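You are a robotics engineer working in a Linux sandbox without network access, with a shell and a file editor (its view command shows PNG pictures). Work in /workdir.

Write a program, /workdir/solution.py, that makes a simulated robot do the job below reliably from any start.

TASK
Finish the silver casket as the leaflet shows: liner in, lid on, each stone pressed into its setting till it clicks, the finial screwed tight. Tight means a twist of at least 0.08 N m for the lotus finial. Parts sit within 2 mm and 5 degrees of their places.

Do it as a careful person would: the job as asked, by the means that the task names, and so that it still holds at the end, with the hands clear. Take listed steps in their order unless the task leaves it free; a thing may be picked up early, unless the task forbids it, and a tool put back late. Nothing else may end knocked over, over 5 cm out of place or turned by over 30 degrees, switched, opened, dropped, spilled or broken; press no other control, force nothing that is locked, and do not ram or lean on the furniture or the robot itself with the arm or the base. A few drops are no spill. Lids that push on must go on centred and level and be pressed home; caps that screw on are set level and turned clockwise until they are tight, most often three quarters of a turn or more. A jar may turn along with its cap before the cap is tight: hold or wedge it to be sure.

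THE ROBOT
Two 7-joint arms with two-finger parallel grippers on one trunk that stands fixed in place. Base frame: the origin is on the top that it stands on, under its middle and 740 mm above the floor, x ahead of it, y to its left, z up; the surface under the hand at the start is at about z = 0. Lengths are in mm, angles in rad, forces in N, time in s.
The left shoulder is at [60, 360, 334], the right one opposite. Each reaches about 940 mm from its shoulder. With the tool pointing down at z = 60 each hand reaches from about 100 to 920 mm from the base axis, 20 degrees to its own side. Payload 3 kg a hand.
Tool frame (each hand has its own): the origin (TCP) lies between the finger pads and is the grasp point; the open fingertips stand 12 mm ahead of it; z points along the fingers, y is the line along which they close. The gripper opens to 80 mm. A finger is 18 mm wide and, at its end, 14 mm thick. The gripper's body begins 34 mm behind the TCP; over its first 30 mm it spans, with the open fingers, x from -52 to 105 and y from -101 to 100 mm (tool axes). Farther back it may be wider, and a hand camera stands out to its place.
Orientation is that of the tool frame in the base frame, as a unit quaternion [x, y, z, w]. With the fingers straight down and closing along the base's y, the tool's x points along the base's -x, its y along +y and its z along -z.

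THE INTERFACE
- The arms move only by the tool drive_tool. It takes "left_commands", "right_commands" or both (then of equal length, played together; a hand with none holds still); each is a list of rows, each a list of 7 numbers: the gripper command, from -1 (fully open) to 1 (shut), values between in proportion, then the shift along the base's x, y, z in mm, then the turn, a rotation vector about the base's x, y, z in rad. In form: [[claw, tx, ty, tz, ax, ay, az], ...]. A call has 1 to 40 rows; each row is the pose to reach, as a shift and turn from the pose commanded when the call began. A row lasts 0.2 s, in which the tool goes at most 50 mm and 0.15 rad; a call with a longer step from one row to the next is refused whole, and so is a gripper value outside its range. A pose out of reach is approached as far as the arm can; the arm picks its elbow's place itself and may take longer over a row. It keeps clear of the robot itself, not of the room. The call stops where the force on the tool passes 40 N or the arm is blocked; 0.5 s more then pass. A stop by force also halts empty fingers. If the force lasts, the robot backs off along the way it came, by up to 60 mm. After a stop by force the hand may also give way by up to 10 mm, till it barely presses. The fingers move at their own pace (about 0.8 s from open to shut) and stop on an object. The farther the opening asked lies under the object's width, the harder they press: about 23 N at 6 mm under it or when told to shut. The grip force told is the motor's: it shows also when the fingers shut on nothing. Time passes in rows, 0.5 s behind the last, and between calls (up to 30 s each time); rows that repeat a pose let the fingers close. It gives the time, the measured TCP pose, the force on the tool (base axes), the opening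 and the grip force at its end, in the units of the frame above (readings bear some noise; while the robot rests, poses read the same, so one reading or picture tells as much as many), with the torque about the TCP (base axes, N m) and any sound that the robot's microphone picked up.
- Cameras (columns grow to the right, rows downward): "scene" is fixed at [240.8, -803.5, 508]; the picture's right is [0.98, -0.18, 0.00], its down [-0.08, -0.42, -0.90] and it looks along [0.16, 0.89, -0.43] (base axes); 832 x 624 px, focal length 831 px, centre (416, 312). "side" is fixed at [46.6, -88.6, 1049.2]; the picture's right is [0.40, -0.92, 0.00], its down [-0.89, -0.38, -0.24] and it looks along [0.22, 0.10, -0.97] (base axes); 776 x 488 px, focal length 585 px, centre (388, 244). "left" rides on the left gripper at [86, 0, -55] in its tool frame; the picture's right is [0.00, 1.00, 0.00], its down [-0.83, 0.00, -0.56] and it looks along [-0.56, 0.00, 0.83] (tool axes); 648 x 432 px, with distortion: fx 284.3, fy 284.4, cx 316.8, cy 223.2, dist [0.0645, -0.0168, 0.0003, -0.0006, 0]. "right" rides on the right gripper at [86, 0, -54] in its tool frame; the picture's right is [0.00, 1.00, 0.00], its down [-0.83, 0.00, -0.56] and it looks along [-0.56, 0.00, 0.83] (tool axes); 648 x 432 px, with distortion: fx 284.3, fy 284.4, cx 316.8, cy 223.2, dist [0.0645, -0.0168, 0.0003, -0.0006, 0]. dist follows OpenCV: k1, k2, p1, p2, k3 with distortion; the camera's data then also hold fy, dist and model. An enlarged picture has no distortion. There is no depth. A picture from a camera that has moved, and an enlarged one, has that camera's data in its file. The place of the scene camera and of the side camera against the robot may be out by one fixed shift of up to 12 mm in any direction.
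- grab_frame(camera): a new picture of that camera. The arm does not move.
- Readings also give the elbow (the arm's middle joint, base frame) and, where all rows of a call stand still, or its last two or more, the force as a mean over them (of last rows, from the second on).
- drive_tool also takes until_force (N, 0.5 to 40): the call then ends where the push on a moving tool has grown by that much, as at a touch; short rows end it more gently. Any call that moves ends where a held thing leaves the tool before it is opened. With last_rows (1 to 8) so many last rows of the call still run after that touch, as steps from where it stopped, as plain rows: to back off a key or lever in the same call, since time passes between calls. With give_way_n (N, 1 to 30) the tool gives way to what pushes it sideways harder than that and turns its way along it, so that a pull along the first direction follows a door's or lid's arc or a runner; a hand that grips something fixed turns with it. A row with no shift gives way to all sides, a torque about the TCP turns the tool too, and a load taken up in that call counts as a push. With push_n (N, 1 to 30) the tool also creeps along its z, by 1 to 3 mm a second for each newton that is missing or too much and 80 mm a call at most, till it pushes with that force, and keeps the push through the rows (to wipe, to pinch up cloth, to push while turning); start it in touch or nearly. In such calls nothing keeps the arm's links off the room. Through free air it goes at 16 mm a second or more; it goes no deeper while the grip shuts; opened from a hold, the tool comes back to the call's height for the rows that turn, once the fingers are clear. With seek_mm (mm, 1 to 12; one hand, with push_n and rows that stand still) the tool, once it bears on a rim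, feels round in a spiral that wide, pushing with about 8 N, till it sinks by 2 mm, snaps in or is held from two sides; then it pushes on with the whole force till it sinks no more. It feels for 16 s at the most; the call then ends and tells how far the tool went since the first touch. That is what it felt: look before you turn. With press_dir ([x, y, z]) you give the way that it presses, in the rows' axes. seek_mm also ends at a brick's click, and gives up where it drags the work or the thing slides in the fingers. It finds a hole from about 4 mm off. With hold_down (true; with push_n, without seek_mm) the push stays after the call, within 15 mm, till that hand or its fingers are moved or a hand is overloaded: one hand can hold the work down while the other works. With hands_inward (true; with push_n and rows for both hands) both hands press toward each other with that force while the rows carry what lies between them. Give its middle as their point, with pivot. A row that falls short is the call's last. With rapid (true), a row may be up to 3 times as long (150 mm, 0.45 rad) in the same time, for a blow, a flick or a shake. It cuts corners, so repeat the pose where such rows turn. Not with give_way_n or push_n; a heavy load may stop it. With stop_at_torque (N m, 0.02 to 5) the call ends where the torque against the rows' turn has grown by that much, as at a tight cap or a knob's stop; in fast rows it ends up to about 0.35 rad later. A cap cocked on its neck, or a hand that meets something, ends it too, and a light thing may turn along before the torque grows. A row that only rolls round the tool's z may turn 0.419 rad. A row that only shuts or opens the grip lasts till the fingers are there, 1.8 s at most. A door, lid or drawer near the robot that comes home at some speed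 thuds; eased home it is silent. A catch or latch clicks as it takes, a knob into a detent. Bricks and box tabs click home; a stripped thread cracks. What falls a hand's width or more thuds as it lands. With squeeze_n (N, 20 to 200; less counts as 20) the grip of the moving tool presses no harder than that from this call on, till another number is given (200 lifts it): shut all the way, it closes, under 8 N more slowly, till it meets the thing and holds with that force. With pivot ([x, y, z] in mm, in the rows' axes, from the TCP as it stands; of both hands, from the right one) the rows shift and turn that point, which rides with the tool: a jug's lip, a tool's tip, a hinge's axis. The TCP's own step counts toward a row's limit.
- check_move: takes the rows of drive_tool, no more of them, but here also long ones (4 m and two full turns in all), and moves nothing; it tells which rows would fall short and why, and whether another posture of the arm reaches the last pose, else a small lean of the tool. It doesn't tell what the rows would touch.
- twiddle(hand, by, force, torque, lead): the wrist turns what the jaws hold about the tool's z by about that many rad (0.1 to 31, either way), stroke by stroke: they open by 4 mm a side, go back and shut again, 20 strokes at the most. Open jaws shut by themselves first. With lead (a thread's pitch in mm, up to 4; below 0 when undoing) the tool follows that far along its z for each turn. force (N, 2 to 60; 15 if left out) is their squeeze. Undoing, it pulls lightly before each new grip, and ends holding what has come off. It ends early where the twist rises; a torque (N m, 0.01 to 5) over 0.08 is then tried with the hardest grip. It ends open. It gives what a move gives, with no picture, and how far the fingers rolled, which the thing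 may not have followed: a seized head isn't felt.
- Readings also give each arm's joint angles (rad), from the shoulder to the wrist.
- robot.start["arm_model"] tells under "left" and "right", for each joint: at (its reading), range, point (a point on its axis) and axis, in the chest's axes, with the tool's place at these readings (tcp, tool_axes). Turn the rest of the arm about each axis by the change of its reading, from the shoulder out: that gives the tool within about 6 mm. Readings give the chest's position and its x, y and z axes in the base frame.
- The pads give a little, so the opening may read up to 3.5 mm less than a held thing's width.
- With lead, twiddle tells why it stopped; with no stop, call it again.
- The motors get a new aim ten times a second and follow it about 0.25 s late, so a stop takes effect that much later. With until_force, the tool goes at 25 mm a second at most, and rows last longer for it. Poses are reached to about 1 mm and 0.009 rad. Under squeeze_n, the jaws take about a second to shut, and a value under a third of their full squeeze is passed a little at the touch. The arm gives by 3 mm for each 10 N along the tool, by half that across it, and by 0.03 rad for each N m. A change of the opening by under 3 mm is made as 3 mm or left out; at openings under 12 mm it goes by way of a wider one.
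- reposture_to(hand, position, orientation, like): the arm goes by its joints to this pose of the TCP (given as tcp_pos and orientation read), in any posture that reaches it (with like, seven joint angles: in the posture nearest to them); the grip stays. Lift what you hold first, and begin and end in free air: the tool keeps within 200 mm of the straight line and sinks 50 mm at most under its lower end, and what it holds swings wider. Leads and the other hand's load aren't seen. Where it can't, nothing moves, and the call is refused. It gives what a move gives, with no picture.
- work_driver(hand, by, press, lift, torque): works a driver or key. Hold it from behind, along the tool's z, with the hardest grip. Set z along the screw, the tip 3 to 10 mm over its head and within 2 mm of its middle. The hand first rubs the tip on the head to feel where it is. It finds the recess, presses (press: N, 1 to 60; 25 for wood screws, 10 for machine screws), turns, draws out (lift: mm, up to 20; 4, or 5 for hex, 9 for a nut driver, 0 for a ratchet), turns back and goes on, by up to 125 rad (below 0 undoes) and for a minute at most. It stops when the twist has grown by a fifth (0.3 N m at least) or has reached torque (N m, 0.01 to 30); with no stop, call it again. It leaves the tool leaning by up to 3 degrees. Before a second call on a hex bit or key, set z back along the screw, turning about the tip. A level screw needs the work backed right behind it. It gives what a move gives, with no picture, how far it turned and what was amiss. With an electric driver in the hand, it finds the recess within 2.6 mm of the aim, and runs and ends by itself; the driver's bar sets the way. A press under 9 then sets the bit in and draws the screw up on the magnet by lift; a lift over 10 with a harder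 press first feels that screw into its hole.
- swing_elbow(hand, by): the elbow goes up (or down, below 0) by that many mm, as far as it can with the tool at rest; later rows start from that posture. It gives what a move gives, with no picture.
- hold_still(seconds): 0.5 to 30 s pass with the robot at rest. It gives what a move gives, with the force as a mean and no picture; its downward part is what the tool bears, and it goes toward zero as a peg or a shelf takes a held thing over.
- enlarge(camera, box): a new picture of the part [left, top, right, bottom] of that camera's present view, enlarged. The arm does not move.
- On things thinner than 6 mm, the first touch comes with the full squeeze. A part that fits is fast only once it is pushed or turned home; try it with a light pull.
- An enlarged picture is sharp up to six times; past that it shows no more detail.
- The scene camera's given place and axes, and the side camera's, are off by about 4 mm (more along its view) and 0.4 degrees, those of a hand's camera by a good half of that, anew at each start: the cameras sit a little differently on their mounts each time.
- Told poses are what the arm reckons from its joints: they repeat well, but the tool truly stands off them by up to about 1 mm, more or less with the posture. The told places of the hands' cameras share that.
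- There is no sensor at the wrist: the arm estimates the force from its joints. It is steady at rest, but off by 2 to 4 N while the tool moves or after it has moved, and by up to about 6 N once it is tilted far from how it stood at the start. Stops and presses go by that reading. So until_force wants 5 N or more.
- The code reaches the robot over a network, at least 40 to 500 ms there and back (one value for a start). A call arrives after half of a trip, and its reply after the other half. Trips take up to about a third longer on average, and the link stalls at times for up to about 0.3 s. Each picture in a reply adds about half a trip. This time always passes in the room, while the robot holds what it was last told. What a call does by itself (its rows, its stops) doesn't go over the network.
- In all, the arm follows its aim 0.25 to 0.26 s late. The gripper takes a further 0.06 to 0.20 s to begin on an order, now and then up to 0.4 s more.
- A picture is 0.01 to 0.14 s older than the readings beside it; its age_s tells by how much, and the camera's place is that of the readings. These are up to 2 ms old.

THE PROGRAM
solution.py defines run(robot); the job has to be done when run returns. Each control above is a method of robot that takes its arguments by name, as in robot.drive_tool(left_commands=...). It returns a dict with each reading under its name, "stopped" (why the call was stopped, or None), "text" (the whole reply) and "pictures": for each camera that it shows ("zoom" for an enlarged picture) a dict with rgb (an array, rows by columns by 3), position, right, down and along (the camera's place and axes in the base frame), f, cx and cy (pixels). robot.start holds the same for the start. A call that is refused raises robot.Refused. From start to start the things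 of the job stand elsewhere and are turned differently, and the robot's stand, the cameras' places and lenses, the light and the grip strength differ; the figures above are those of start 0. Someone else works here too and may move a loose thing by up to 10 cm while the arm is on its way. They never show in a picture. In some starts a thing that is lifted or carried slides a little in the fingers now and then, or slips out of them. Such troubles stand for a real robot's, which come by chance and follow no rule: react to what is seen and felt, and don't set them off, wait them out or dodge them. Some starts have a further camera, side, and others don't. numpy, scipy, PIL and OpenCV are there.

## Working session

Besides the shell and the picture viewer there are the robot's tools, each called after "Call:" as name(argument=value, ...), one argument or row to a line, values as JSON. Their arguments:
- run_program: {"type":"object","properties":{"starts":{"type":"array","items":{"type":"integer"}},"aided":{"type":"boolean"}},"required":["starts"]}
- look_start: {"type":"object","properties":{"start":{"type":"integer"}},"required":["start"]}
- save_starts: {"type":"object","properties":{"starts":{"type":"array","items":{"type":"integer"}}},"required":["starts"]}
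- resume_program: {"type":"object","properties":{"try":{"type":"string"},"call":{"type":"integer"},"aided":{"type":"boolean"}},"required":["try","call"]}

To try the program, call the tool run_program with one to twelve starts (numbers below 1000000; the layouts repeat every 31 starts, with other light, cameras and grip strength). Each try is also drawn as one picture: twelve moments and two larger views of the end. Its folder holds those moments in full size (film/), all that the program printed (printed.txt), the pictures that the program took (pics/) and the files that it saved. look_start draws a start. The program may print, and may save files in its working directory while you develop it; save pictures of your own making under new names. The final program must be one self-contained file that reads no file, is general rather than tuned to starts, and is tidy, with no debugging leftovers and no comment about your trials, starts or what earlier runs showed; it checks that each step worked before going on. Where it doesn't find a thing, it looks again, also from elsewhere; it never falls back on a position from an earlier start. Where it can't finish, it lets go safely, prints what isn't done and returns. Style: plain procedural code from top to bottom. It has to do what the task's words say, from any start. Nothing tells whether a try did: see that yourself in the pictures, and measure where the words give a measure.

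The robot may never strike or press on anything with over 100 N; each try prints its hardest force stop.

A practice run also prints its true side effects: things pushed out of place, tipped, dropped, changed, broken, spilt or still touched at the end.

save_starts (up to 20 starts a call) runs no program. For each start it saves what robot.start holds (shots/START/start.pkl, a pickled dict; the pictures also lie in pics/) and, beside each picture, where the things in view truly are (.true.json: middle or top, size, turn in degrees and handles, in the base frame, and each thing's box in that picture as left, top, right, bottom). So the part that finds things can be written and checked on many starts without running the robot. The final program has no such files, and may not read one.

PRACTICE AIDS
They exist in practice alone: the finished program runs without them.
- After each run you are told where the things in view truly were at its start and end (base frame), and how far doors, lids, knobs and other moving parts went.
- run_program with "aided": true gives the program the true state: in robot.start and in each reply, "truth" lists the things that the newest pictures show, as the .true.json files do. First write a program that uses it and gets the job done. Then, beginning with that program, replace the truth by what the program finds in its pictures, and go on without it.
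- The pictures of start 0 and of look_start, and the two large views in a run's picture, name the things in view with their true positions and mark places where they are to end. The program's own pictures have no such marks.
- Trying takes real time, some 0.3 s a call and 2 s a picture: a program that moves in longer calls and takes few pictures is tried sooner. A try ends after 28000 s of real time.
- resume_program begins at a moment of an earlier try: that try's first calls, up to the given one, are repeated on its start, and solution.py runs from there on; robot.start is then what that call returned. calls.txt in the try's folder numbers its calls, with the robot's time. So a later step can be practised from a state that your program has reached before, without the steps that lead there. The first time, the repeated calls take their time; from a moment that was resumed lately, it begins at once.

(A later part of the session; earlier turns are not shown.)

```bash
cd /workdir/dev; cat src/45_fit.py src/50_survey.py
```

```text
# ---------------------------------------------------------------- fitting shapes to pictures

COMPASS = oval(1, 1, 0, count=48)[:, 0, :2]     # directions in a picture


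def varied(T, change):
    """The pose T, shifted by the first three numbers and turned about its origin by the last three."""
    return pose(T[:3, 3] + change[:3], turn(*change[3:6])[:3, :3] @ T[:3, :3])


def placed(T, edges):
    return np.stack([apply(T, edges[:, 0]), edges[:, 1] @ T[:3, :3].T], 1)


def magnification(view, point):
    """Pixels to the mm at that point."""
    return view["f"] / max(apply(inverse(view["camera"]), point)[2], 20)


def edge_pixels(view, edges):
    """Where edge points fall in a view, and the edges' normals there."""
    pixels = project(view, edges[:, 0])
    along = unit(project(view, edges[:, 0] + 0.1 * edges[:, 1]) - pixels)
    return pixels, along[:, ::-1] * [1, -1]


def nearest_edges(view, edges, reach):
    """For each edge point: the clearest edge that the picture has within reach, its normal, and
    a weight that is zero where the point is hidden or has no edge near it."""
    pixels, normals = edge_pixels(view, edges)
    reach = max(1.5, reach * magnification(view, edges[:, 0].mean(0)))
    steps = np.arange(-reach - 1, reach + 1.1, 0.5)
    across = pixels[:, None] + steps[:, None] * normals[:, None]
    profile = sum(sample(view["log"], across + k * normals[:, None, ::-1] * [1, -1]) for k in (-2, 0, 2)) / 3
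    slope, steps = np.linalg.norm(profile[:, 2:] - profile[:, :-2], axis=2), steps[1:-1]
    crests = (slope[:, 1:-1] >= np.maximum(slope[:, :-2], slope[:, 2:])) * slope[:, 1:-1]
    best = (crests * np.exp(-0.5 * (steps[1:-1] / reach) ** 2)).argmax(1) + 1
    before, peak, after = (slope[np.arange(len(best)), best + k] for k in (-1, 0, 1))
    offset = steps[best] + 0.25 * np.clip((before - after) / np.minimum(before - 2 * peak + after, -1e-6), -2, 2)
    shown = sample(view["free"], pixels[:, None])[:, 0] > 0
    weight = shown * (peak >= np.maximum(before, after)) * np.clip((peak - 2 * view["grain"]) / 0.05, 0, 1)
    return pixels + offset[:, None] * normals, normals, weight, shown


def crispness(view, edges):
    """For each edge point in sight, how surely (0 to 1) the picture has a crisp edge right there."""
    pixels, normals = edge_pixels(view, edges)
    normals = normals[:, None] * magnification(view, edges[:, 0].mean(0))
    across = pixels[:, None] + np.linspace(-0.55, 0.55, 23)[:, None] * normals
    profile = np.mean([sample(view["log"], across + k * normals[..., ::-1] * [1, -1]) for k in np.linspace(-0.6, 0.6, 7)], 0)
    slope = np.linalg.norm(profile[:, 4:] - profile[:, :-4], axis=2)
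    crest = slope[:, 6:13].max(1) - np.maximum(slope[:, :7].min(1), slope[:, 12:].min(1))
    return np.tanh(np.maximum(crest, 0) / 0.04)[sample(view["free"], pixels[:, None])[:, 0] > 0]


def fit_edges(model, spread, reaches):
    """Fits the numbers of a model, which gives pairs of a view and edges, to the pictures.
    Gives the numbers and the share of the visible edge points that then lie on an edge, in the
    direction in which that share is least."""
    x = np.zeros(len(spread))
    for reach in reaches:
        matches = [nearest_edges(view, edges, reach) for view, edges in model(x)]

        def gaps(numbers):
            return np.concatenate([
                ((project(view, edges[:, 0]) - match[0]) * match[1]).sum(1) / magnification(view, edges[:, 0].mean(0))
                for (view, edges), match in zip(model(numbers), matches)])

        normals, weights, shown = (np.concatenate([match[k] for match in matches]) for k in (1, 2, 3))
        scale = max(0.08, reach / 5)
        x = least_squares(lambda numbers: np.r_[np.arcsinh(gaps(numbers) / scale) * weights, 2 * numbers / spread],
                          x, max_nfev=8, x_scale=np.array(spread, float)).x
    facing = (COMPASS @ normals.T) ** 4
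    hits = facing @ ((np.abs(gaps(x)) < 0.35) & (weights > 0.1))
    return x, (hits / np.maximum(facing @ shown, 0.3 * facing.sum(1))).min()


def edge_scores(views, shape, start, changes, blur):
    """How well a shape's edges fit the views, blurred by so many mm, at each change of the start pose."""
    axes = Rotation.from_rotvec(changes[:, 3:], degrees=True).as_matrix() @ start[:3, :3]
    scores = 0
    for view in views:
        edges = shape(view, start)
        sigma = np.clip(blur * magnification(view, start[:3, 3]), 0.8, 9)
        image = cv2.GaussianBlur(view["log"], (0, 0), sigma) * np.float32(sigma / 8)
        pixels = project(view, edges[:, 0] @ axes.transpose(0, 2, 1) + (start[:3, 3] + changes[:, :3])[:, None])
        normals = edge_pixels(view, placed(start, edges))[1]
        slope = (sample(cv2.Sobel(image, -1, 1, 0), pixels) * normals[:, :1]
                 + sample(cv2.Sobel(image, -1, 0, 1), pixels) * normals[:, 1:])
        scores = scores + (np.tanh(np.linalg.norm(slope, axis=2) / 0.06) * sample(view["free"], pixels)).mean(1)
    return scores


def search_edges(views, shape, start, spread):
    """Searches widely round the start pose for the pose at which a shape's edges fit best."""
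    spread = np.array(spread, float)
    for count in (1500, 800, 400, 400, 300, 300, 300):
        changes = state["random"].normal(size=(count, 6)) * spread
        best = changes[np.argsort(-edge_scores(views, shape, start, changes, 0.3 * spread[:2].max()))[:20]]
        start, spread = varied(start, best.mean(0)), np.maximum(1.2 * best.std(0), 0.5 * spread)
    return start


def slide_edges(views, shape, start, step):
    """Tries all level shifts of a pose by up to 18 steps. Gives the best score and its pose."""
    steps = np.arange(-18, 19) * step
    changes = np.pad(lattice(steps, steps, [0]), ((0, 0), (0, 3)))
    scores = edge_scores(views, shape, start, changes, 0.6 * step)
    return scores.max(), varied(start, changes[scores.argmax()])


def finger_edges(opening):
    lines = [((8.3, 1.5, 11.2), (8.3, 12, 11.3)), ((-9, 1, -4.05), (-9, 7, -4.05)), ((9, 9.25, -4), (9, 9.25, 9)),
             ((9, 14.2, -4), (9, 14.1, 9)), ((-7, 7.9, -4.5), (7, 7.9, -4.5)), ((9, 10, -4.7), (9, 13.5, -4.7))]
    return np.vstack([line(*(np.array(ends) + [0, opening / 2, -1.1]) * [1, side, 1], 0.9)
                      for ends in lines for side in (1, -1)])


def calibrate(hand):
    """Finds how the camera sits on the hand, from where it sees the open and the shut fingers."""
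    views = []
    for opening in (80, 8):
        set_opening(hand, opening)
        call("hold_still", seconds=0.5)
        views.append(close_view(hand, apply(tool(hand), finger_edges(opening)[:, 0]), 9))
        views[-1]["free"][5:-5, 5:-5] = 1
    state["mount"][hand] = finger_mount(views, state["told mount"][hand])


def finger_mount(views, told):
    """The camera's pose in the tool's frame, fitted to views of the fingers."""
    views, fits = [dict(view, camera=told) for view in views], []
    while len(fits) < 2 or len(fits) < 6 and max(fit[0] for fit in fits) < 0.85:
        start = search_edges(views, lambda view, T: finger_edges(view["opening"]), np.eye(4), [2.5, 2.5, 2.5, 0, 0, 0])

        def model(x):
            fingers = varied(start, np.r_[x[:3], x[3] * told[:3, 2]])
            return [(view, placed(fingers, finger_edges(view["opening"] + slack))) for view, slack in zip(views, x[4:])]

        x, quality = fit_edges(model, [3, 3, 3, 0.15, 0.05, 0.3], [1.0, 0.6, 0.4])
        fits.append((quality, inverse(varied(start, np.r_[x[:3], x[3] * told[:3, 2]])) @ told))
    quality, mount = max(fits, key=lambda fit: fit[0])
    trace("calibrated", [round(fit[0], 2) for fit in fits], mount[:3, 3], told[:3, 3], x[3:])  #D
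    return mount if quality > 0.5 else told


# ---------------------------------------------------------------- surveying the bench

def from_above(view, z):
    """A view's log colours on the map's squares at the height z, less the bench's own colour,
    and where the view shows them."""
    pixels = project(view, np.dstack([MAP_X, MAP_Y, np.full(MAP_X.shape, z)]))
    colours, shown = sample(view["log"], pixels), sample(view["free"], pixels) > 0
    middle = shown & (MAP_X > 40) & (MAP_X < 420) & (np.abs(MAP_Y) < 390)
    return colours - np.median(colours[middle if middle.sum() > 500 else shown], 0), shown


def consensus(maps, shown, share=0.5):
    """On each square, the value that this share of the views that show it stay under."""
    ordered = np.sort(np.where(shown, maps, np.inf), 0)
    place = np.maximum(np.sum(shown, 0) - 1, 0) * share
    pair = [np.take_along_axis(ordered, index.astype(int)[None], 0)[0] for index in (np.floor(place), np.ceil(place))]
    return np.where(np.any(shown, 0), (pair[0] + pair[1]) / 2, 0).astype(np.float32)


def edge_field(views, z):
    """The edges that the views agree on at the height z, their directions as doubled angles."""
    field, weight = 0, 0.5
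    for view in views:
        colours, shown = from_above(view, z)
        gx, gy = cv2.Sobel(colours, -1, 0, 1) / 8, cv2.Sobel(colours, -1, 1, 0) / 8
        doubled = ((gx + 1j * gy) ** 2).mean(2)
        shown = cv2.erode(shown.astype(np.uint8), disc(2))
        field, weight = field + shown * doubled / (np.abs(doubled) + 0.04 ** 2), weight + shown
    return field / weight


def outline_scores(field, edges, yaws):
    """For each square the best match of the edges with the field, and the yaw that gives it."""
    reach = int(np.abs(edges[:, 0, :2]).max() * 1.5 / CELL) + 2
    field = [cv2.GaussianBlur(part.astype(np.float32), (0, 0), 0.6) for part in (field.real, field.imag)]
    scores = []
    for yaw in yaws:
        points, along = (edges[..., :2] @ [1, 1j] * np.exp(1j * np.radians(yaw))).T
        kernel = np.zeros((2 * reach + 1,) * 2, np.complex64)
        np.add.at(kernel, (np.rint(points.real / CELL).astype(int) + reach,
                           np.rint(points.imag / CELL).astype(int) + reach), -along ** 2 / len(edges))
        scores.append(cv2.filter2D(field[0], -1, kernel.real.copy()) + cv2.filter2D(field[1], -1, kernel.imag.copy()))
    return np.max(scores, 0), np.array(yaws)[np.argmax(scores, 0)]


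def peaks(scores, count, spacing, least):
    """The squares with the highest scores, at least spacing apart."""
    scores, found = scores.copy(), []
    while len(found) < count and scores.max() > least:
        at = np.unravel_index(scores.argmax(), scores.shape)
        found.append(at)
        scores[np.hypot(MAP_X - MAP_X[at], MAP_Y - MAP_Y[at]) < spacing] = -np.inf
    return found


def covered(part, margin):
    mask = np.any([footprint(apply(part["pose"], solid)) for solid in SOLIDS[part["kind"]]], 0)
    return cv2.dilate(mask.astype(np.uint8), disc(margin)) > 0


def blurred(image, sigma):
    return cv2.GaussianBlur(image.astype(np.float32), (0, 0), sigma / CELL)


def standing_out(image, size):
    """How far each patch of that size exceeds its surroundings."""
    return blurred(image, size / 4) - blurred(image, size * 1.2)


def leaflet_heights(bright):
    """The slopes of the leaflets, whose front edges show as long steps from dark to bright."""
    step = cv2.filter2D(bright, -1, np.float32([[-0.2]] * 5 + [[0.2]] * 5)).clip(-0.3, 0.3)
    scores, yaws = outline_scores(step + 0j, line((0, -210, 0), (0, 210, 0)), np.arange(-15, 16, 1.5))
    heights = 1.75 * (MAP_X - 600)
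    for at in peaks(scores * (MAP_X > 350) * (MAP_X < 560), 3, 380, 0.08):
        offset = (MAP_X - MAP_X[at] + 1j * (MAP_Y - MAP_Y[at])) * np.exp(-1j * np.radians(yaws[at]))
        heights = np.maximum(heights, 1.75 * (offset.real + 3) - 5 * np.maximum(np.abs(offset.imag) - 225, 0))
    return heights.clip(0, 272) + 900 * (MAP_X > 690)


def other_work(yellow, casket):
    """The heights of the neighbours' work to both sides, and of their wooden rests near by."""
    rests = (blurred(yellow, 3) - blurred(yellow, 70) > 0.14).astype(np.uint8)
    rests = cv2.morphologyEx(cv2.morphologyEx(rests, cv2.MORPH_CLOSE, disc(8)), cv2.MORPH_OPEN, disc(16))
    away = np.abs(MAP_Y - casket[1, 3])
    rests = (16 * rests + 27 * cv2.erode(rests, disc(10))) * (away > 300)       # what they bear stands back from the rim
    return np.max([rests, np.clip(1.4 * (away - 450), 0, 210),
                   np.clip(1.75 * (MAP_X - 490), 0, 272) * (away > 400)], 0)


def doubts(kind):
    """A weight for each square that is low where a close look did not find a thing of that kind."""
    weights = np.ones(MAP_X.shape)
    for x, y, _ in (place for other, place in state["missing"] if other == kind):
        weights[np.hypot(MAP_X - x, MAP_Y - y) < 14] *= 0.6
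    return weights


def find_boxes(views, kinds, allowed, blue):
    """Finds the large things of these kinds by their outlines, each where no other lies."""
    found = []
    for kind in kinds:
        scores, yaws = outline_scores(edge_field(views, EDGES[kind][0, 0, 2]), EDGES[kind], range(0, 180, 3))
        scores *= allowed & (blue == (kind == "liner"))
        for at in peaks(scores * doubts(kind), 1, 60, 0.18):
            found.append(dict(kind=kind, score=scores[at], pose=shift(MAP_X[at], MAP_Y[at]) @ turn(z=yaws[at])))
            allowed = allowed & ~covered(found[-1], 30)
    return found


def find_finial(views, allowed, floor):
    """Finds the finial by its outline, and by its standing out from its surroundings in all views."""
    flank = np.array([[z - 16, radius, 0] for radius, z in FINIAL_PROFILE])
    outline = [line(p * [1, side, 1], q * [1, side, 1], 2) for p, q in zip(flank, flank[1:]) for side in (1, -1)]
    outline = np.vstack(outline + [line((-16, -9, 0), (-16, 9, 0), 2)])
    scores, yaws = outline_scores(edge_field(views, floor + 12), outline, range(0, 360, 10))
    contrasts, seen = [], []
    for colours, shown in (from_above(view, floor + 14) for view in views):
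        grey = np.uint8(np.clip(128 + 60 * colours.mean(2), 0, 255))
        contrasts.append(blurred(np.minimum(cv2.absdiff(grey, cv2.medianBlur(grey, 25)) / 60, 0.4), 5))
        seen.append(cv2.erode(shown.astype(np.uint8), disc(10)) > 0)
    contrast = consensus(contrasts, seen, 0.3)
    room = distance_within(cv2.morphologyEx(allowed.astype(np.uint8), cv2.MORPH_CLOSE, disc(14)))
    scores = (scores + contrast - blurred(contrast, 25)) * allowed * np.minimum(room / 30, 1) * doubts("finial")
    return [dict(kind="finial", score=scores[at],
                 pose=shift(MAP_X[at], MAP_Y[at], floor[at] + 10.3) @ turn(z=yaws[at]) @ shift(x=-16) @ turn(y=90))
            for at in peaks(scores * np.where(floor < 10, 1, 0.5), 1, 25, 0.12)]


def find_small(views, allowed, floor):
    """Finds the stones by their colours, and the finial where there is no such colour."""
    colours, shown = map(np.array, zip(*[from_above(view, floor + 6) for view in views]))
    found, colourless = [], allowed
    for kind, hue in HUES.items():
        tint = consensus(colours @ np.float32(hue), shown, 0.62)
        scores = standing_out(tint, 12) * allowed * doubts(kind)
        colourless = colourless & (standing_out(tint, 16) < 0.12)
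        for at in peaks(scores, 5, 18 if kind == "turquoise" else 11, 0.2):
            found.append(dict(kind=kind, score=scores[at], pose=shift(MAP_X[at], MAP_Y[at], floor[at])))
    return found + find_finial(views, colourless, floor)


def read_bench(views, done):
    """Maps the bench from the views and lists the things of the job, with those that are done."""
    colours, shown = map(np.array, zip(*[from_above(view, 6) for view in views]))
    blue = blurred(consensus(colours @ np.float32(HUES["amethyst"]), shown), 15) > 0.25
    leaflets = leaflet_heights(consensus(colours.mean(3), shown))
    allowed = (MAP_X > -45) & shown.any(0) & (robot_heights() < 30) & (leaflets < 12)
    parts = sorted(done, key=lambda part: part["pose"][2, 3]) or find_boxes(views, ["casket"], allowed & (MAP_X < 500), blue)
    if not parts:
        return []
    parts[0]["set"] = True
    others = other_work(consensus(colours @ np.float32([0.5, 0.5, -1]), shown), parts[0]["pose"])
    state["ground"] = np.max([leaflets, others, robot_heights()], 0).astype(np.float32)
    allowed &= others < 30
    missing = [kind for kind in ("liner", "board", "lid") if kind not in [part["kind"] for part in parts]]
    parts = parts + find_boxes(views, missing, allowed & ~covered(parts[0], 30), blue)
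    floor = 0 * MAP_X
    for part in parts:
        if part["kind"] in ("board", "casket") or part["kind"] == "lid" and part.get("set"):
            base = apply(part["pose"], SOLIDS[part["kind"]][0])
            floor[footprint(base)] = base[:, 2].max()
            allowed |= footprint(base)
        else:
            allowed &= ~covered(part, 2)
    return parts + find_small(views, allowed, floor)


VIEWPOINTS = (      # where the right and the left hand's cameras look down from
    ([(370, -330), (370, -90), (200, -190)], [(200, 190), (370, 150), (370, 400), (250, 620)]),
    ([(300, -420), (300, -150), (150, -90), (400, 20)], [(150, 90), (300, 250), (330, 520), (150, 640)]))


def survey():
    """Looks over the whole bench, from other places than the last time, and lists the loose parts anew."""
    views = []
    for hand, spots in zip(("right", "left"), VIEWPOINTS[state["surveys"] % 2]):
        for x, y in spots:
            targets = [shift(x, y, 370) @ downward(yaw, 33) @ shift(-86, 0, 54) for yaw in range(0, 360, 30)]
            if travel_to_any(targets, hands=[hand]):
                state["opening"][hand] = 8
                nudge(hand, (0, 0, 0), rest=2)
                views.append(wide_view(hand))
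    state["surveys"] += 1
    found = read_bench(views, [part for part in state["parts"] if part.get("set")]) if views else []
    state["parts"] = []
    for part in sorted(found, key=lambda part: (not part.get("set"), -part["score"])):
        if len(parts_of(part["kind"])) < len(SETTINGS.get(part["kind"], "1")):
            state["parts"].append(part)
    trace("survey", [(p["kind"][:3], round(float(p["score"]), 2), *np.round(middle(p)[:2]).astype(int).tolist()) for p in state["parts"] if not p.get("set")])  #D
    map_obstacles()


def parts_of(kind):
    return [part for part in state["parts"] if part["kind"] == kind]
```

```bash
cd /workdir/dev; cat src/55_measure.py
```

```text
# ---------------------------------------------------------------- measuring parts closely

# The ways that a stone may lie (upright, upside down, on its side, leaning on something):
# the tilts to try, how far the tilt may vary, and how rare that is in the open and by a step.
RESTS = (((0,), 0.1, 0, 0), ((180,), 1.5, 4, 4), ((90,), 2, 3, 3), ((20, 45, 70), 7, 12, 3), ((115, 140, 160), 7, 14, 6))


def corners(part, T=None):
    return apply(part["pose"] if T is None else T, np.vstack(SOLIDS[part["kind"]]))


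def middle(part):
    return apply(part["pose"], (0, 0, np.vstack(SOLIDS[part["kind"]])[:, 2].max() / 2))


def floors_near(point):
    """The heights of the level faces that a small part at that point may rest on, and whether
    one of them ends there."""
    floors, step = [0.0, 8.0], False        # the bench and the sorting board
    for part in state["parts"]:
        if part["kind"] in ("board", "casket", "lid"):
            *size, z = SOLIDS[part["kind"]][0].max(0)
            inside = min(size - np.abs(apply(inverse(part["pose"]), point)[:2]))
            floors += [part["pose"][2, 3] + z] * int(inside > -14)
            step |= abs(inside) < 14
    return np.array(floors), step


def stone_outline(view, kind, centre):
    """How far a stone's patch of colour reaches in each direction of a view, and in which
    directions its end is in plain sight. None if no such patch lies near the centre."""
    tint = view["log"] @ np.float32(HUES[kind])
    tint -= np.median(tint)
    scale = magnification(view, centre)
    _, labels, stats, middles = cv2.connectedComponentsWithStats(np.uint8(tint > (0.35 if kind == "amethyst" else 0.5)))
    areas, gaps = stats[:, 4] / scale ** 2, np.linalg.norm(middles - project(view, centre), axis=1) / scale
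    gaps[(areas < 30) | (areas > 520)] = np.inf
    if gaps.min() > 22:
        return None
    patch = labels == gaps.argmin()
    patch = (cv2.dilate(patch.astype(np.uint8), np.ones((7, 7))) > 0) & (tint > np.median(tint[patch]) / 2)
    patch = cv2.morphologyEx(patch.astype(np.uint8), cv2.MORPH_OPEN, np.ones((3, 3)))
    points = np.argwhere(patch)[:, ::-1]
    reach = points @ COMPASS.T
    ends = points[reach.argmax(0)]
    plain = cv2.erode(view["free"], np.ones((5, 5)))[ends[:, 1], ends[:, 0]]
    return dict(view=view, reach=reach.max(0) + 0.3, plain=plain / scale)


def outline_gaps(outline, points):
    """By how many mm the hull of the points passes the outline in each direction."""
    return ((project(outline["view"], points) @ COMPASS.T).max(-2) - outline["reach"]) * outline["plain"]


def fit_outlines(kind, outlines, start, spread, floors):
    """Fits a stone's pose to its patches of colour, which may lack the walls that mirror the bench."""
    def gaps(x, pull):
        points = apply(varied(start, x), CORNERS[kind])
        seen = np.concatenate([outline_gaps(outline, points) for outline in outlines])
        afloat = np.abs(points[:, 2].min() - floors).min()
        return np.r_[np.arcsinh(seen / 0.25) * np.where(seen > 0, 0.3, 0.6), pull * np.tanh(afloat / 4), x / spread]

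    x = np.zeros(6)
    for pull in (0, 25):
        x = least_squares(gaps, x, x_scale=np.array(spread, float), max_nfev=20, args=(pull,)).x
    return varied(start, x)


def stone_edges(kind, view, T):
    """The outline that a stone shows to a view, and the creases of its wall and base."""
    eye = apply(inverse(T), view["camera"][:3, 3])
    rings = CORNERS[kind].reshape(6, -1, 3)
    onward = np.roll(rings, -1, 1)
    facing = (np.cross(onward[:-1] - rings[:-1], rings[1:] - rings[:-1]) * (eye - rings[:-1])).sum(2) > 0
    ends = np.ones(rings.shape[1], bool)
    under, over = np.vstack([ends & (eye[2] < 0), facing]), np.vstack([facing, ends & (eye[2] > rings[-1, 0, 2])])
    level = (under != over) | under & over & np.isin(range(6), (0, 1, 3 if kind == "turquoise" else 2))[:, None]
    upright = facing != np.roll(facing, 1, 1)
    pairs = zip(np.vstack([rings[level], rings[:-1][upright]]), np.vstack([onward[level], rings[1:][upright]]))
    return np.vstack([line(p, q, 1.0) for p, q in pairs])


def fit_stone(kind, views, T, spread):
    """Fits a stone's pose to its edges, each view being free to stand off a little. Gives the pose
    and how surely each of its edge points is in the pictures."""
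    T = search_edges(views, lambda view, start: stone_edges(kind, view, start), T, spread)
    for reaches in ((0.8, 0.5), (0.6, 0.4, 0.3)):
        edges = [stone_edges(kind, view, T) for view in views]

        def model(x):
            return [(view, placed(shift(*view["camera"][:3, :2] @ slack) @ varied(T, x), own))
                    for view, own, slack in zip(views, edges, x[6:].reshape(-1, 2))]

        x, _ = fit_edges(model, spread + [0.3, 0.3] * len(views), reaches)
        T, seen = varied(T, x), model(x)
    return T, np.concatenate([crispness(*pair) for pair in seen])


def locate_stone(part, views):
    """A loose stone's pose, whichever way it lies; None if it is not there."""
    kind, guess = part["kind"], middle(part)
    dump("stone", kind, views, part["pose"], None)  #D
    outlines = [outline for outline in (stone_outline(view, kind, guess) for view in views) if outline]
    if len(outlines) < min(len(views), 2):
        return None
    views = [outline["view"] for outline in outlines]
    centres = [2 * (o["reach"] @ COMPASS) / len(COMPASS) for o in outlines]
    centre = least_squares(lambda p: np.r_[np.ravel([project(o["view"], p) - c for o, c in zip(outlines, centres)]),
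                                           p[2] - guess[2]], guess).x
    rolls = {"turquoise": (0, 45, 90, 135), "amethyst": (0, 45), "garnet": (0,)}[kind]
    floors, step = floors_near(centre)
    fits = []
    for tilts, loose, *rarity in RESTS:
        tries = [shift(*centre) @ turn(z=yaw) @ turn(y=tilt) @ turn(z=roll) @ shift(z=-4.5)
                 for tilt in tilts for roll in rolls for yaw in range(0, 360, 15)]
        misfit = 0
        for outline in outlines:
            gaps = outline_gaps(outline, np.array([apply(T, CORNERS[kind]) for T in tries]))
            misfit = misfit + ((gaps - gaps @ COMPASS @ COMPASS.T * 2 / len(COMPASS)) ** 2).sum(1)
        rough = fit_outlines(kind, outlines, tries[misfit.argmin()], [4, 4, 4, 3 * loose, 3 * loose, 30], floors)
        T, sureness = fit_stone(kind, views, rough, [0.7, 0.7, 0.5, loose, loose, 4])
        afloat = np.clip(min(corners(part, T)[:, 2].min() - floors, key=abs), -4, 4)
        score = (sureness - 0.65).sum() / len(views) - 1.4 * afloat ** 2 - rarity[int(step)]
        fits.append((score, sureness.mean(), above(T, -afloat / 2 * (abs(afloat) < 4))))
    _, quality, T = max(fits, key=lambda fit: fit[0])
    state["last fits"] = fits  #D
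    trace("stone", kind, show(T), [(round(lean(f[2])), round(f[0]), round(float(f[1]), 2)) for f in fits])  #D
    return T if quality > 0.45 else None


def finial_edges(view, T):
    """The outline that the finial, collar and bud, shows to a view."""
    pieces = [CORNERS["finial"][keep] for keep in (CORNERS["finial"][:, 2] <= 9, CORNERS["finial"][:, 2] >= 9)]
    pixels = [project(view, apply(T, piece)).astype(np.float32) for piece in pieces]
    edges = []
    for piece, own, other in zip(pieces, pixels, pixels[::-1]):
        hull = piece[cv2.convexHull(own, returnPoints=False)[:, 0]]
        outline = np.vstack([line(p, q, 1.2) for p, q in zip(hull, np.roll(hull, -1, 0))])
        inside = [cv2.pointPolygonTest(cv2.convexHull(other), tuple(p), True) for p in project(view, apply(T, outline[:, 0]))]
        edges.append(outline[np.array(inside) < -1])
    return np.vstack(edges)


def visible_edges(kind, view, T):
    if kind == "finial":
        return finial_edges(view, T)
    skirt = SKIRTS.get(kind, EDGES[kind][:0])
    outward = ((apply(inverse(T), view["camera"][:3, 3]) - skirt[:, 0]) * np.cross(skirt[:, 1], (0, 0, 1))).sum(1)
    return np.vstack([EDGES[kind], skirt[outward > 12]])


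def fit_shape(kind, views, start, spread):
    """Fits the pose of a part that is known by its edges. Gives the pose and the fit's quality."""
    def shape(view, T):
        return visible_edges(kind, view, T)

    dump("shape", kind, views, start, spread)  #D
    start = search_edges(views, shape, start, spread)
    for reaches in ((0.8,), (0.8,), (0.6, 0.4)):
        start = slide_edges(views, shape, start, 0.35)[1]       # a fit may have caught the edge next to the right one
        edges = [shape(view, start) for view in views]
        x, quality = fit_edges(lambda x: [(v, placed(varied(start, x), e)) for v, e in zip(views, edges)],
                               np.maximum(spread, 0.3), reaches)
        start = varied(start, x)
    return start, quality


def best_shape(kind, views, tries, enough):
    """The best of the fits from several starts and spreads; stops at one that is good enough."""
    fits = []
    for start, spread in tries:
        fits.append(fit_shape(kind, views, start, spread))
        if fits[-1][1] > enough:
            break
    T, quality = max(fits, key=lambda fit: fit[1])
    trace("shape", kind, show(T), [round(float(f[1]), 2) for f in fits])  #D
    return T, quality


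def locate_finial(part, views):
    """The loose finial's pose, lying or standing; None if it is not there."""
    x, y, z = middle(part)
    dump("loc", "finial", views, part["pose"], None)  #D
    floors = floors_near((x, y, z))[0]
    floor = floors[np.abs(z - (17 if lean(part["pose"]) < 45 else 10.3) - floors).argmin()]
    starts = [shift(x, y, floor + 10.3) @ turn(z=yaw) @ shift(x=-17) @ turn(y=90) for yaw in range(0, 360, 12)]
    found = sorted((slide_edges(views, finial_edges, T, 0.9) for T in starts + [shift(x, y, floor)]), key=lambda f: -f[0])
    T, quality = best_shape("finial", views, [(T, [0.8, 0.8, 0.8, 0.2, 0.2, 4]) for _, T in found[:8]], 0.7)
    trace("   finial scores", [round(float(f[0]), 2) for f in found[:6]])  #D
    return T if quality > 0.55 and np.linalg.norm(apply(T, (0, 0, 17)) - (x, y, z)) < 25 else None


def locate_box(part, views):
    """The pose of the casket, the liner or the lid; None if it is not there."""
    kind, guess = part["kind"], part["pose"]
    floors = np.array({"casket": [0], "liner": [0, 8, 16], "lid": [0, 8, 46]}[kind])
    level = shift(*guess[:2, 3], floors[np.abs(floors - guess[2, 3]).argmin()]) @ turn(z=heading(guess))
    T, quality = best_shape(kind, views, [(level, [k, k, 0.1, 0.05, 0.05, 0.7 * k]) for k in (3, 6, 1.5)], 0.75)
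    if quality > 0.55 and abs(T[2, 3] - level[2, 3]) < 2.6 and lean(T) < 1.5:
        return T
    if part.get("set"):
        return None
    T, quality = best_shape(kind, views, [(guess, [k] * 6) for k in (2, 4, 7)], 0.75)
    return T if quality > 0.55 else None


def locate(part, views):
    """Measures a part anew. False if it is not where it was."""
    T = (locate_stone if part["kind"] in STONES else locate_finial if part["kind"] == "finial" else locate_box)(part, views)
    if T is not None:
        part["pose"] = T
        check(part)  #D
    return T is not None


def view_of(hand, part):
    """A close view of a part."""
    points = apply(part["pose"], EDGES["casket"][:, 0]) if part["kind"] == "casket" else corners(part)
    return close_view(hand, points, 12 if part["kind"] in CORNERS else 8)


def past_load(view):
    """The view without what lies behind the held part."""
    hidden = np.zeros_like(view["free"])
    if state["held"]:
        outline = project(view, apply(view["tool"], corners(*state["held"][1:])))
        cv2.fillConvexPoly(hidden, cv2.convexHull(outline.astype(np.int32)), 1)
    return dict(view, free=view["free"] * (1 - cv2.dilate(hidden, np.ones((9, 9)))))
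```

```bash
cd /workdir/dev; cat src/60_plan.py src/70_handle.py
```

```text
# ---------------------------------------------------------------- planning grips

ROUND = ("lid", "garnet", "finial")         # gripped on a round part, from any side
# Where a part is gripped: the height of that point on its axis, how far ahead of the TCP the
# point is best held, and how far at the most.
GRIPS = {"liner": (22, 0, 8), "lid": (19, 7, 10), "finial": (16, 6.5, 10), **dict.fromkeys(STONES, (3.15, 6, 12.2))}
HOVER = {"liner": 90, "lid": 70, **dict.fromkeys(CORNERS, 45)}     # a part is measured from that high over its grip
TILTS = (0, 10, 20, 30, 40, 48, 55, -10, -20, -27, -33)


def width_along(part, axis):
    """The part's width where it is gripped, along an axis of the base frame."""
    if part["kind"] in CORNERS:
        return np.ptp(corners(part) @ axis)
    return {"liner": 6.0, "lid": 16.0}[part["kind"]]


def closing_yaws(part, step):
    """The tool's headings for gripping a part, each with how far the pads then are from square."""
    kind, R = part["kind"], part["pose"][:3, :3]
    if kind in ROUND:
        level = R[:, 2] if abs(R[2, 2]) < 0.97 else np.array([1, 0, 0])
    else:
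        level = R[:, np.abs(R[2, :2]).argmin()]
    for yaw in np.degrees(np.arctan2(level[1], level[0])) + np.arange(0, 360, step):
        across = np.abs(turn(z=yaw)[:3, 1] @ R)
        square = np.hypot(*across[:2]) if kind in ROUND else across[0] if kind == "liner" else across[:2].max()
        yield yaw, np.degrees(np.arccos(min(square, 1)))


def pad_place(kind, slopes):
    """Where on the pads (across, ahead) to hold a part so that at each tilt the fingertips keep a gap
    to the floor, which lies so far under the gripped point, and the hand's body stays off it."""
    across = np.arange(-6, 6.1, 1)
    ahead = np.full(len(across), GRIPS[kind][1], float)
    for tilt, floor, gap in slopes:
        down = -downward(0, tilt)[2, :3]
        depth = max(FINGERTIP * down[2] + 8.4 * abs(down[0]) + gap, (HAND_BODY @ down).max() + min(gap + 1.5, 2.8))
        ahead = np.maximum(ahead, (depth - across * down[0] - floor) / down[2])
    best = (ahead + 0.25 * np.abs(across)).argmin()
    return across[best], ahead[best]


def resting_lean(kind, leaning):
    """The lean at which a part comes to rest when it is let go at this lean."""
    if kind == "finial":
        return 0 if leaning < 17 else 90
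    return 0 if leaning < 38 else 90 if leaning < 103 else 180


def rested(part, T, floor):
    """The pose in which a part comes to rest on a floor when it is let go at T."""
    centre, axis = middle(dict(part, pose=T)), unit(np.cross((0, 0, 1), T[:3, 2]))
    T = shift(*centre) @ turn(*axis * (resting_lean(part["kind"], lean(T)) - lean(T))) @ shift(*-centre) @ T
    return above(T, floor - corners(part, T)[:, 2].min())


def grips(part, yaw_step, tilts=TILTS, gaps=(2.7, 1.3, 3.8)):
    """The ways to grip a part: the tool's pose, its opening, the tilt to let go at, a cost, and
    whether the part can go straight to its place like that. A gap is the fingertips' height
    over a small part's floor."""
    kind, T = part["kind"], part["pose"]
    point = apply(T, (0, 0, GRIPS[kind][0]))
    solid, upright = corners(part), lean(T) < 8
    for yaw, skew in closing_yaws(part, yaw_step):
        axis = turn(z=yaw)[:3, 1]
        if kind == "liner" and skew > 16:
            continue
        lengthwise = kind != "turquoise" or abs(axis @ T[:3, 1]) > 0.7
        opening = width_along(part, axis) + (10 if kind in CORNERS else 20)
        for tilt in tilts:
            for after in TILTS if tilts is TILTS and not upright else [tilt]:
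                spin = turn(*axis * (after - tilt))[:3, :3]
                leaning = np.degrees(np.arccos(np.clip(spin[2] @ T[:3, 2], -1, 1)))
                rest = resting_lean(kind, leaning)
                if after != tilt and rest >= max(resting_lean(kind, lean(T)), 1):
                    continue
                for gap in gaps if kind in CORNERS else (0,):
                    spot = point + (0, 0, max(gap - 2.7, 0))        # a shallow grip takes the part higher up
                    floors = [((spot - solid) @ up).max() if gap else 14 if kind == "liner" else 5 for up in ((0, 0, 1), spin[2])]
                    across, ahead = pad_place(kind, [(tilt, floors[0], gap), (after, floors[1], -2)])     # it may drop a little
                    final = upright and tilt == 0 and skew < 3 and lengthwise and gap in (0, 2.7)
                    cost = skew / 12 + (abs(tilt) + abs(after)) / 60 + 0.4 * (tilt < -25) + 0.4 * (after < -25) + max(gap - 3.3, 0)
                    if not upright:
                        cost += rest / 10 + max(leaning - rest - 8, 0) / 10 + 2 * (not lengthwise) + 0.6 * max(ahead - 9, 0)
                    if ahead < GRIPS[kind][2]:
                        yield dict(tool=shift(*spot) @ downward(yaw, tilt) @ shift(-across, 0, -ahead),
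                                   opening=opening, after=after, final=final, cost=cost)


def off_centre(part, options):
    """The grips shifted aside, so that one closing finger sweeps the part over the level floor to the other."""
    floor = corners(part)[:, 2].min()
    for grip in options:
        for share in (0, 0.5, -0.5, 1, -1):
            offset = share * (82 - max(grip["opening"], 20)) / 2
            T = grip["tool"] @ shift(y=offset)
            if abs(state["heights"][2][cells(T[:3, 3])] - floor) < 3:
                yield dict(grip, tool=T, opening=min(grip["opening"] + 2 * abs(offset), 80), final=False,
                           cost=grip["cost"] + 2 * abs(share))


def symmetries(kind):
    return range(0, 360, {"garnet": 15, "finial": 15, "amethyst": 90}.get(kind, 180))


def reachable(hand, tools, costs, height):
    """The tool poses that the hand reaches from that height over them, easiest first: the cost,
    the number of the pose and the posture at that height."""
    usable = np.flatnonzero(np.isfinite(costs))
    if not len(usable):
        return []
    targets = np.array(tools)[usable]
    q, effort = postures(hand, shift(z=height) @ targets)
    lower_q, reached = solve_joints(hand, targets, q, 10, relax=0.03)
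    effort[~reached | (arm_clearance(hand, lower_q) < 0)] = np.inf
    return sorted([(costs[i] + effort[k], i, q[k]) for k, i in enumerate(usable) if np.isfinite(effort[k])], key=lambda o: o[0])


def placings(hand, part, hold, job):
    """The ways to put a part, held like that, in its place, easiest first: the cost, the tool's
    pose, and the posture and height from which the tool comes down."""
    tools = [seat(job) @ shift(z=job["proud"]) @ turn(z=by) @ inverse(hold) for by in symmetries(part["kind"])]
    opening = width_along(part, (part["pose"] @ inverse(hold))[:3, 1]) + 5
    costs = body_crowding(tools) + (finger_crowding(tools, opening) if part["kind"] in STONES else 0)
    ways = []
    for height in (HOVER[part["kind"]], CEILING - tools[0][2, 3]):
        ways = [(cost, tools[i], q, height) for cost, i, q in reachable(hand, tools, costs, height)] or ways
        if ways and ways[0][2][5] > 0:
            break
    return ways


def seat(job):
    return job["host"]["pose"] @ shift(*job["at"])


def easiest_placing(part, job):
    """The least that it costs to put a part in its place, and the hand that does it so."""
    seated = dict(part, pose=seat(job))
    map_obstacles(without=part)
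    holds = [inverse(grip["tool"]) @ seat(job) for grip in grips(seated, 45) if grip["final"]][:4]
    ways = [(way[0], hand) for hand in HANDS for hold in holds for way in placings(hand, seated, hold, job)]
    if not ways:
        raise Stuck(f"neither hand reaches the {part['kind']}'s place")
    return min(ways)


def ranked(part, job, options, settled):
    """The best few of the grips, each with the hand and the posture for it. The settled hand is loath to move."""
    tools = np.array([option["tool"] for option in options])
    openings = np.array([np.ceil(option["opening"] / 2) * 2 for option in options])
    detour = 4 + 1.5 * job["detours"]           # the cost of putting the part down on the way
    costs = np.array([option["cost"] + detour * (not option["final"]) for option in options]) + body_crowding(tools)
    costs[clearance(shift(z=HOVER[part["kind"]] / 2) @ tools, HAND_BODY, 2) < 0] = np.inf
    for opening in set(openings[np.isfinite(costs)]):
        same = np.isfinite(costs) & (openings == opening)
        costs[same] += finger_crowding(tools[same], opening, shutting=True)
    found = []
    for hand in HANDS:
        extra = 0.7 * state["parked"][hand] + np.zeros(len(options))
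        if settled:
            extra += [min(apart(tool(hand), T)[1] / 12, 1) if hand == settled else 2 for T in tools]
        order = np.argsort(costs + extra)
        ways = []
        for batch in (order[:60], order[60:240], order[240:1200:4]):
            if not ways or ways[0][0] > (costs + extra)[batch].min(initial=np.inf) + 2:
                ways += reachable(hand, tools, np.where(np.isin(np.arange(len(order)), batch), costs + extra, np.inf), HOVER[part["kind"]])
                ways.sort(key=lambda way: way[0])
        for cost, i, q in ways[:14]:
            if any(plan["cost"] < cost for plan in found):
                break
            plan = dict(options[i], hand=hand, q=q)
            if plan["final"]:
                ends = placings(hand, part, inverse(plan["tool"]) @ part["pose"], job)
                plan["final"] = bool(ends)
                cost += (ends[0][0] - job["ease"]) / 2 if ends else detour + 1
            found.append(dict(plan, cost=cost))
    return sorted(found, key=lambda plan: plan["cost"])


def best_plan(part, job, settled=None):
    """The best way to take up a part; None if there is none."""
    map_obstacles(without=part)
    options = list(grips(part, 15))
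    found = ranked(part, job, options, settled)
    if not found or found[0]["cost"] > min(option["cost"] for option in options) + 15:
        found += ranked(part, job, options[:1] + list(off_centre(part, grips(part, 7.5))), settled)
    if not found:
        found = ranked(part, job, options[:1] + list(off_centre(part, grips(part, 4, np.arange(-37, 57, 1.5), (1.3, 3.8, 5.6)))), settled)
    return min(found, key=lambda plan: plan["cost"], default=None)


def free_spots(hand, part, job):
    """Open, level places on the bench where this hand can leave a part for the hand that sets it."""
    heights = state["heights"][2]
    room = np.maximum(distance_within((heights < 1) & (MAP_X > 0)), distance_within(np.abs(heights - 8) < 1) - 30)
    room -= 18 if part["kind"] in CORNERS else 44
    scores = np.minimum(room, 32) / 8 + np.minimum(distance_within(heights < 35), 115) / 40
    scores -= np.hypot(MAP_X - seat(job)[0, 3], MAP_Y - seat(job)[1, 3]) / 400
    for arm in (hand, job["setter"]):
        scores -= np.maximum(np.abs(np.hypot(MAP_X - 60, MAP_Y - 360 * SIDE[arm]) - 540) - 150, 0) / 30
    scores[room < 3] = -np.inf
    return [(MAP_X[at], MAP_Y[at], float(heights[at]), -scores[at]) for at in peaks(scores, 10, 55, -20)]


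def ways_down(job, tilt):
    """The tool poses and postures for leaving the held part on a free spot, the tool at that tilt;
    first those after which the part is easiest to take up again."""
    hand, part, hold = state["held"]
    map_obstacles(without=part)
    tools, costs, floors = [], [], []
    for x, y, z, cost in free_spots(hand, part, job):
        for T in (downward(yaw, tilt) for yaw in range(0, 360, 20)):
            centre = middle(dict(part, pose=T @ hold))
            lowest = min(apply(T, points)[:, 2].min() - gap
                         for points, gap in ((corners(part, hold), 0), (finger_points(0), 0.6), (HAND_BODY, 2.6)))
            tools.append(shift(x - centre[0], y - centre[1], z - lowest) @ T)
            outward = unit(np.array([x - 60, y - 360 * SIDE[hand]]))
            costs.append(cost + 2 * abs((T @ hold)[:2, 2] @ outward + 0.3))     # a lying part's top to the side
            floors.append(z)
    if not tools:
        return []
    costs = (costs + body_crowding(tools) + finger_crowding(tools, float(reading(hand, "width")) + 12)
             + crowding(tools, corners(part, hold), ((4, -1, np.inf), (16, -1, 1))))
    found = []
    for cost, i, q in reachable(hand, tools, costs, 25):
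        if len(found) == 20 or len(found) > 3 and min(way[0] for way in found) < cost / 2 + 1.5:
            break
        if not any(np.less(apart(tools[i], way[1]), (30, 50)).all() for way in found):
            part["pose"] = rested(part, tools[i] @ hold, floors[i])
            plan = best_plan(part, job)
            found.append((cost / 2 + (plan["cost"] if plan else 50), tools[i], q))
    trace("ways down", [(round(float(way[0]), 1), *way[1][:2, 3].round().astype(int).tolist()) for way in sorted(found, key=lambda way: way[0])[:4]], len(found))  #D
    return [way[1:] for way in sorted(found, key=lambda way: way[0])]


# ---------------------------------------------------------------- taking up and putting down

def foreseen(hand, T):
    """The view that a hand's camera will have when the tool is at T, without a picture."""
    view = dict(state["lens"][hand], tool=T, camera=T @ state["mount"][hand], opening=state["opening"][hand])
    return past_load(dict(view, free=unobstructed(view)))


def in_sight(view, points):
    """The share of the points that a view has in plain sight."""
    return sample(view["free"], project(view, points)[:, None]).mean()


def slant(view, part):
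    """How far from the vertical a view looks at a part; None if it does not have the whole part in plain sight."""
    ray = np.linspace(middle(part), view["camera"][:3, 3], 30)[2:]
    if in_sight(view, middle(part) + 1.3 * (corners(part) - middle(part))) == 1 and (ray[:, 2] > state["heights"][2][cells(ray)]).all():
        return np.degrees(np.arccos(unit(ray[-1] - ray[0])[2]))
    return None


def side_steps(hand, part):
    """Tool poses a step from the present one that show a part from other directions: for a large
    part the fullest view, for a small one the steepest and the flattest view that can be had."""
    hover = tool(hand)
    axes = np.array([unit(np.cross(hover[:3, 1], (0, 0, -1))), hover[:3, 1], (0, 0, 1)])
    steps = [step for step in lattice(range(-90, 91, 30), (0, -70, 70), (0, 30)) if step[:2].any()]
    views = [foreseen(hand, shift(*step @ axes) @ hover) for step in steps]
    if part["kind"] in CORNERS:
        slants = [slant(view, part) for view in views]
        faults = [[np.inf if angle is None else abs(angle - best) for angle in slants] for best in (5, 62)]
    else:
        rim = apply(part["pose"], EDGES[part["kind"]][:, 0])
        faults = [[-40 * in_sight(view, rim) + np.linalg.norm(step - (-70, 0, 0)) / 6 for view, step in zip(views, steps)]]
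    places = []
    for costs in faults + np.linalg.norm(steps, axis=1) / 10:
        tools = (views[i]["tool"] for i in np.argsort(costs)[:20] if np.isfinite(costs[i]))
        places.append(next((T for T in tools if way_is_clear(hand, T)), None))
    return [T for T in places if T is not None]


def look_from_above(hand, part):
    """Measures the part under the hand, from there and from a step or two aside."""
    hover, views = tool(hand), []
    for place in side_steps(hand, part) + [hover]:
        if views and place is not hover:
            move(hand, hover, stride=25)
        move(hand, place, stride=25, rest=2)
        views.append(past_load(view_of(hand, part)))
    return locate(part, views)


def inspect(part):
    """Measures a part from wherever a hand can look down on it. False if it is not there."""
    targets = [shift(*middle(part)) @ shift(z=height) @ downward(yaw, tilt)
               for yaw in range(0, 360, 30) for tilt in (0, 30) for height in (70, 120)]
    map_obstacles()
    hand = travel_to_any(targets, costs=[T[2, 3] / 40 for T in targets])
    if hand:
        map_obstacles(without=part if part["kind"] in CORNERS else None)
        set_opening(hand, 60)
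    return bool(hand) and look_from_above(hand, part)


def approach(part, job):
    """Brings a hand over a part and measures it there. Gives the plan for taking it up, or None
    if the part is not there."""
    hand, height, measured = None, HOVER[part["kind"]], False
    for _ in range(14):
        plan = best_plan(part, job, settled=hand)
        trace("plan", part["kind"], middle(part), plan and (plan["hand"][0], round(float(plan["cost"]), 1), plan["final"], round(heading(plan["tool"]) + 180), round(np.degrees(np.arcsin(plan["tool"][2, 0]))), plan["after"], round(plan["opening"])))  #D
        if plan is None and measured:
            break
        if plan is None:
            there = inspect(part)
        else:
            gap, angle = apart(tool(plan["hand"]), above(plan["tool"], height))
            if plan["hand"] == hand and gap < 12 and angle < 10:
                return plan
            hand = plan["hand"] if travel(plan["hand"], plan["tool"], plan["q"], height) else None
            if hand is None:
                continue
            set_opening(hand, max(plan["opening"], 40))
            there = look_from_above(hand, part)
        if not there:
            return None
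        measured = True
    raise Stuck(f"the {part['kind']} lies where neither hand can take it up")


def squared(part, T):
    """A part's pose once the fingers of the tool at T have turned it square to their pads."""
    if part["kind"] in ROUND or lean(part["pose"]) > 8:
        return part["pose"]
    return part["pose"] @ turn(z=(heading(T) - heading(part["pose"]) + 45) % 90 - 45)


def take_up(hand, part, target, opening):
    """Grips a part from above and lifts it. False if something is in the fingers' way or the grip fails."""
    height = tool(hand)[2, 3] - target[2, 3]
    state["opening"][hand] = opening
    settle(hand, above(target, height), within=1.0)
    if not (lower(hand, height - 6) or lower(hand, 5, stride=1.2)):
        settle(hand, target, within=0.5, until_force=9)
        set_opening(hand, 0)
        trace("gripped", part["kind"], "width", reading(hand, "width"), "off", difference(target, tool(hand))[0])  #D
        hold = inverse(tool(hand)) @ squared(part, tool(hand))
        hold[1, 3] -= apply(hold, (0, 0, GRIPS[part["kind"]][0]))[1]
        if holds(hand, part):
            nudge(hand, (0, 0, 12), stride=3, rest=2)
            if holds(hand, part):
                state["held"] = (hand, part, hold)
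            else:
                trace("grip lost", reading(hand, "width"))  #D
                lower(hand, 12, stride=1.5, force=6)
        if not state["held"]:
            set_opening(hand, opening)
    else: trace("blocked", difference(target, tool(hand))[0])  #D
    nudge(hand, (0, 0, target[2, 3] + 45 - tool(hand)[2, 3]), stride=12)
    return bool(state["held"])


def let_go(by):
    """Opens the holding hand a little and draws it straight up."""
    hand, part, hold = state["held"]
    part["pose"], state["held"] = tool(hand) @ hold, None
    set_opening(hand, reading(hand, "width") + by)
    nudge(hand, (0, 0, 24), stride=6)


def put_down(job, tilt):
    """Sets the held part down on a free spot, the tool at that tilt or as near it as can be."""
    hand, part, _ = state["held"]
    for share in (1, 0.85, 0.6, 0):
        for target, q in ways_down(job, tilt * share)[:5]:
            if travel(hand, target, q, 25):
                if not lower(hand, tool(hand)[2, 3] - target[2, 3] - 5, force=8):
                    lower(hand, 5.4, stride=1, force=6)
                let_go(by=12)
                part["pose"] = rested(part, part["pose"], state["heights"][2][cells(middle(part))])
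                trace("put down", show(part["pose"]), "tilt", tilt * share)  #D
                return
    raise Stuck(f"there is no room to put the {part['kind']} down")
```

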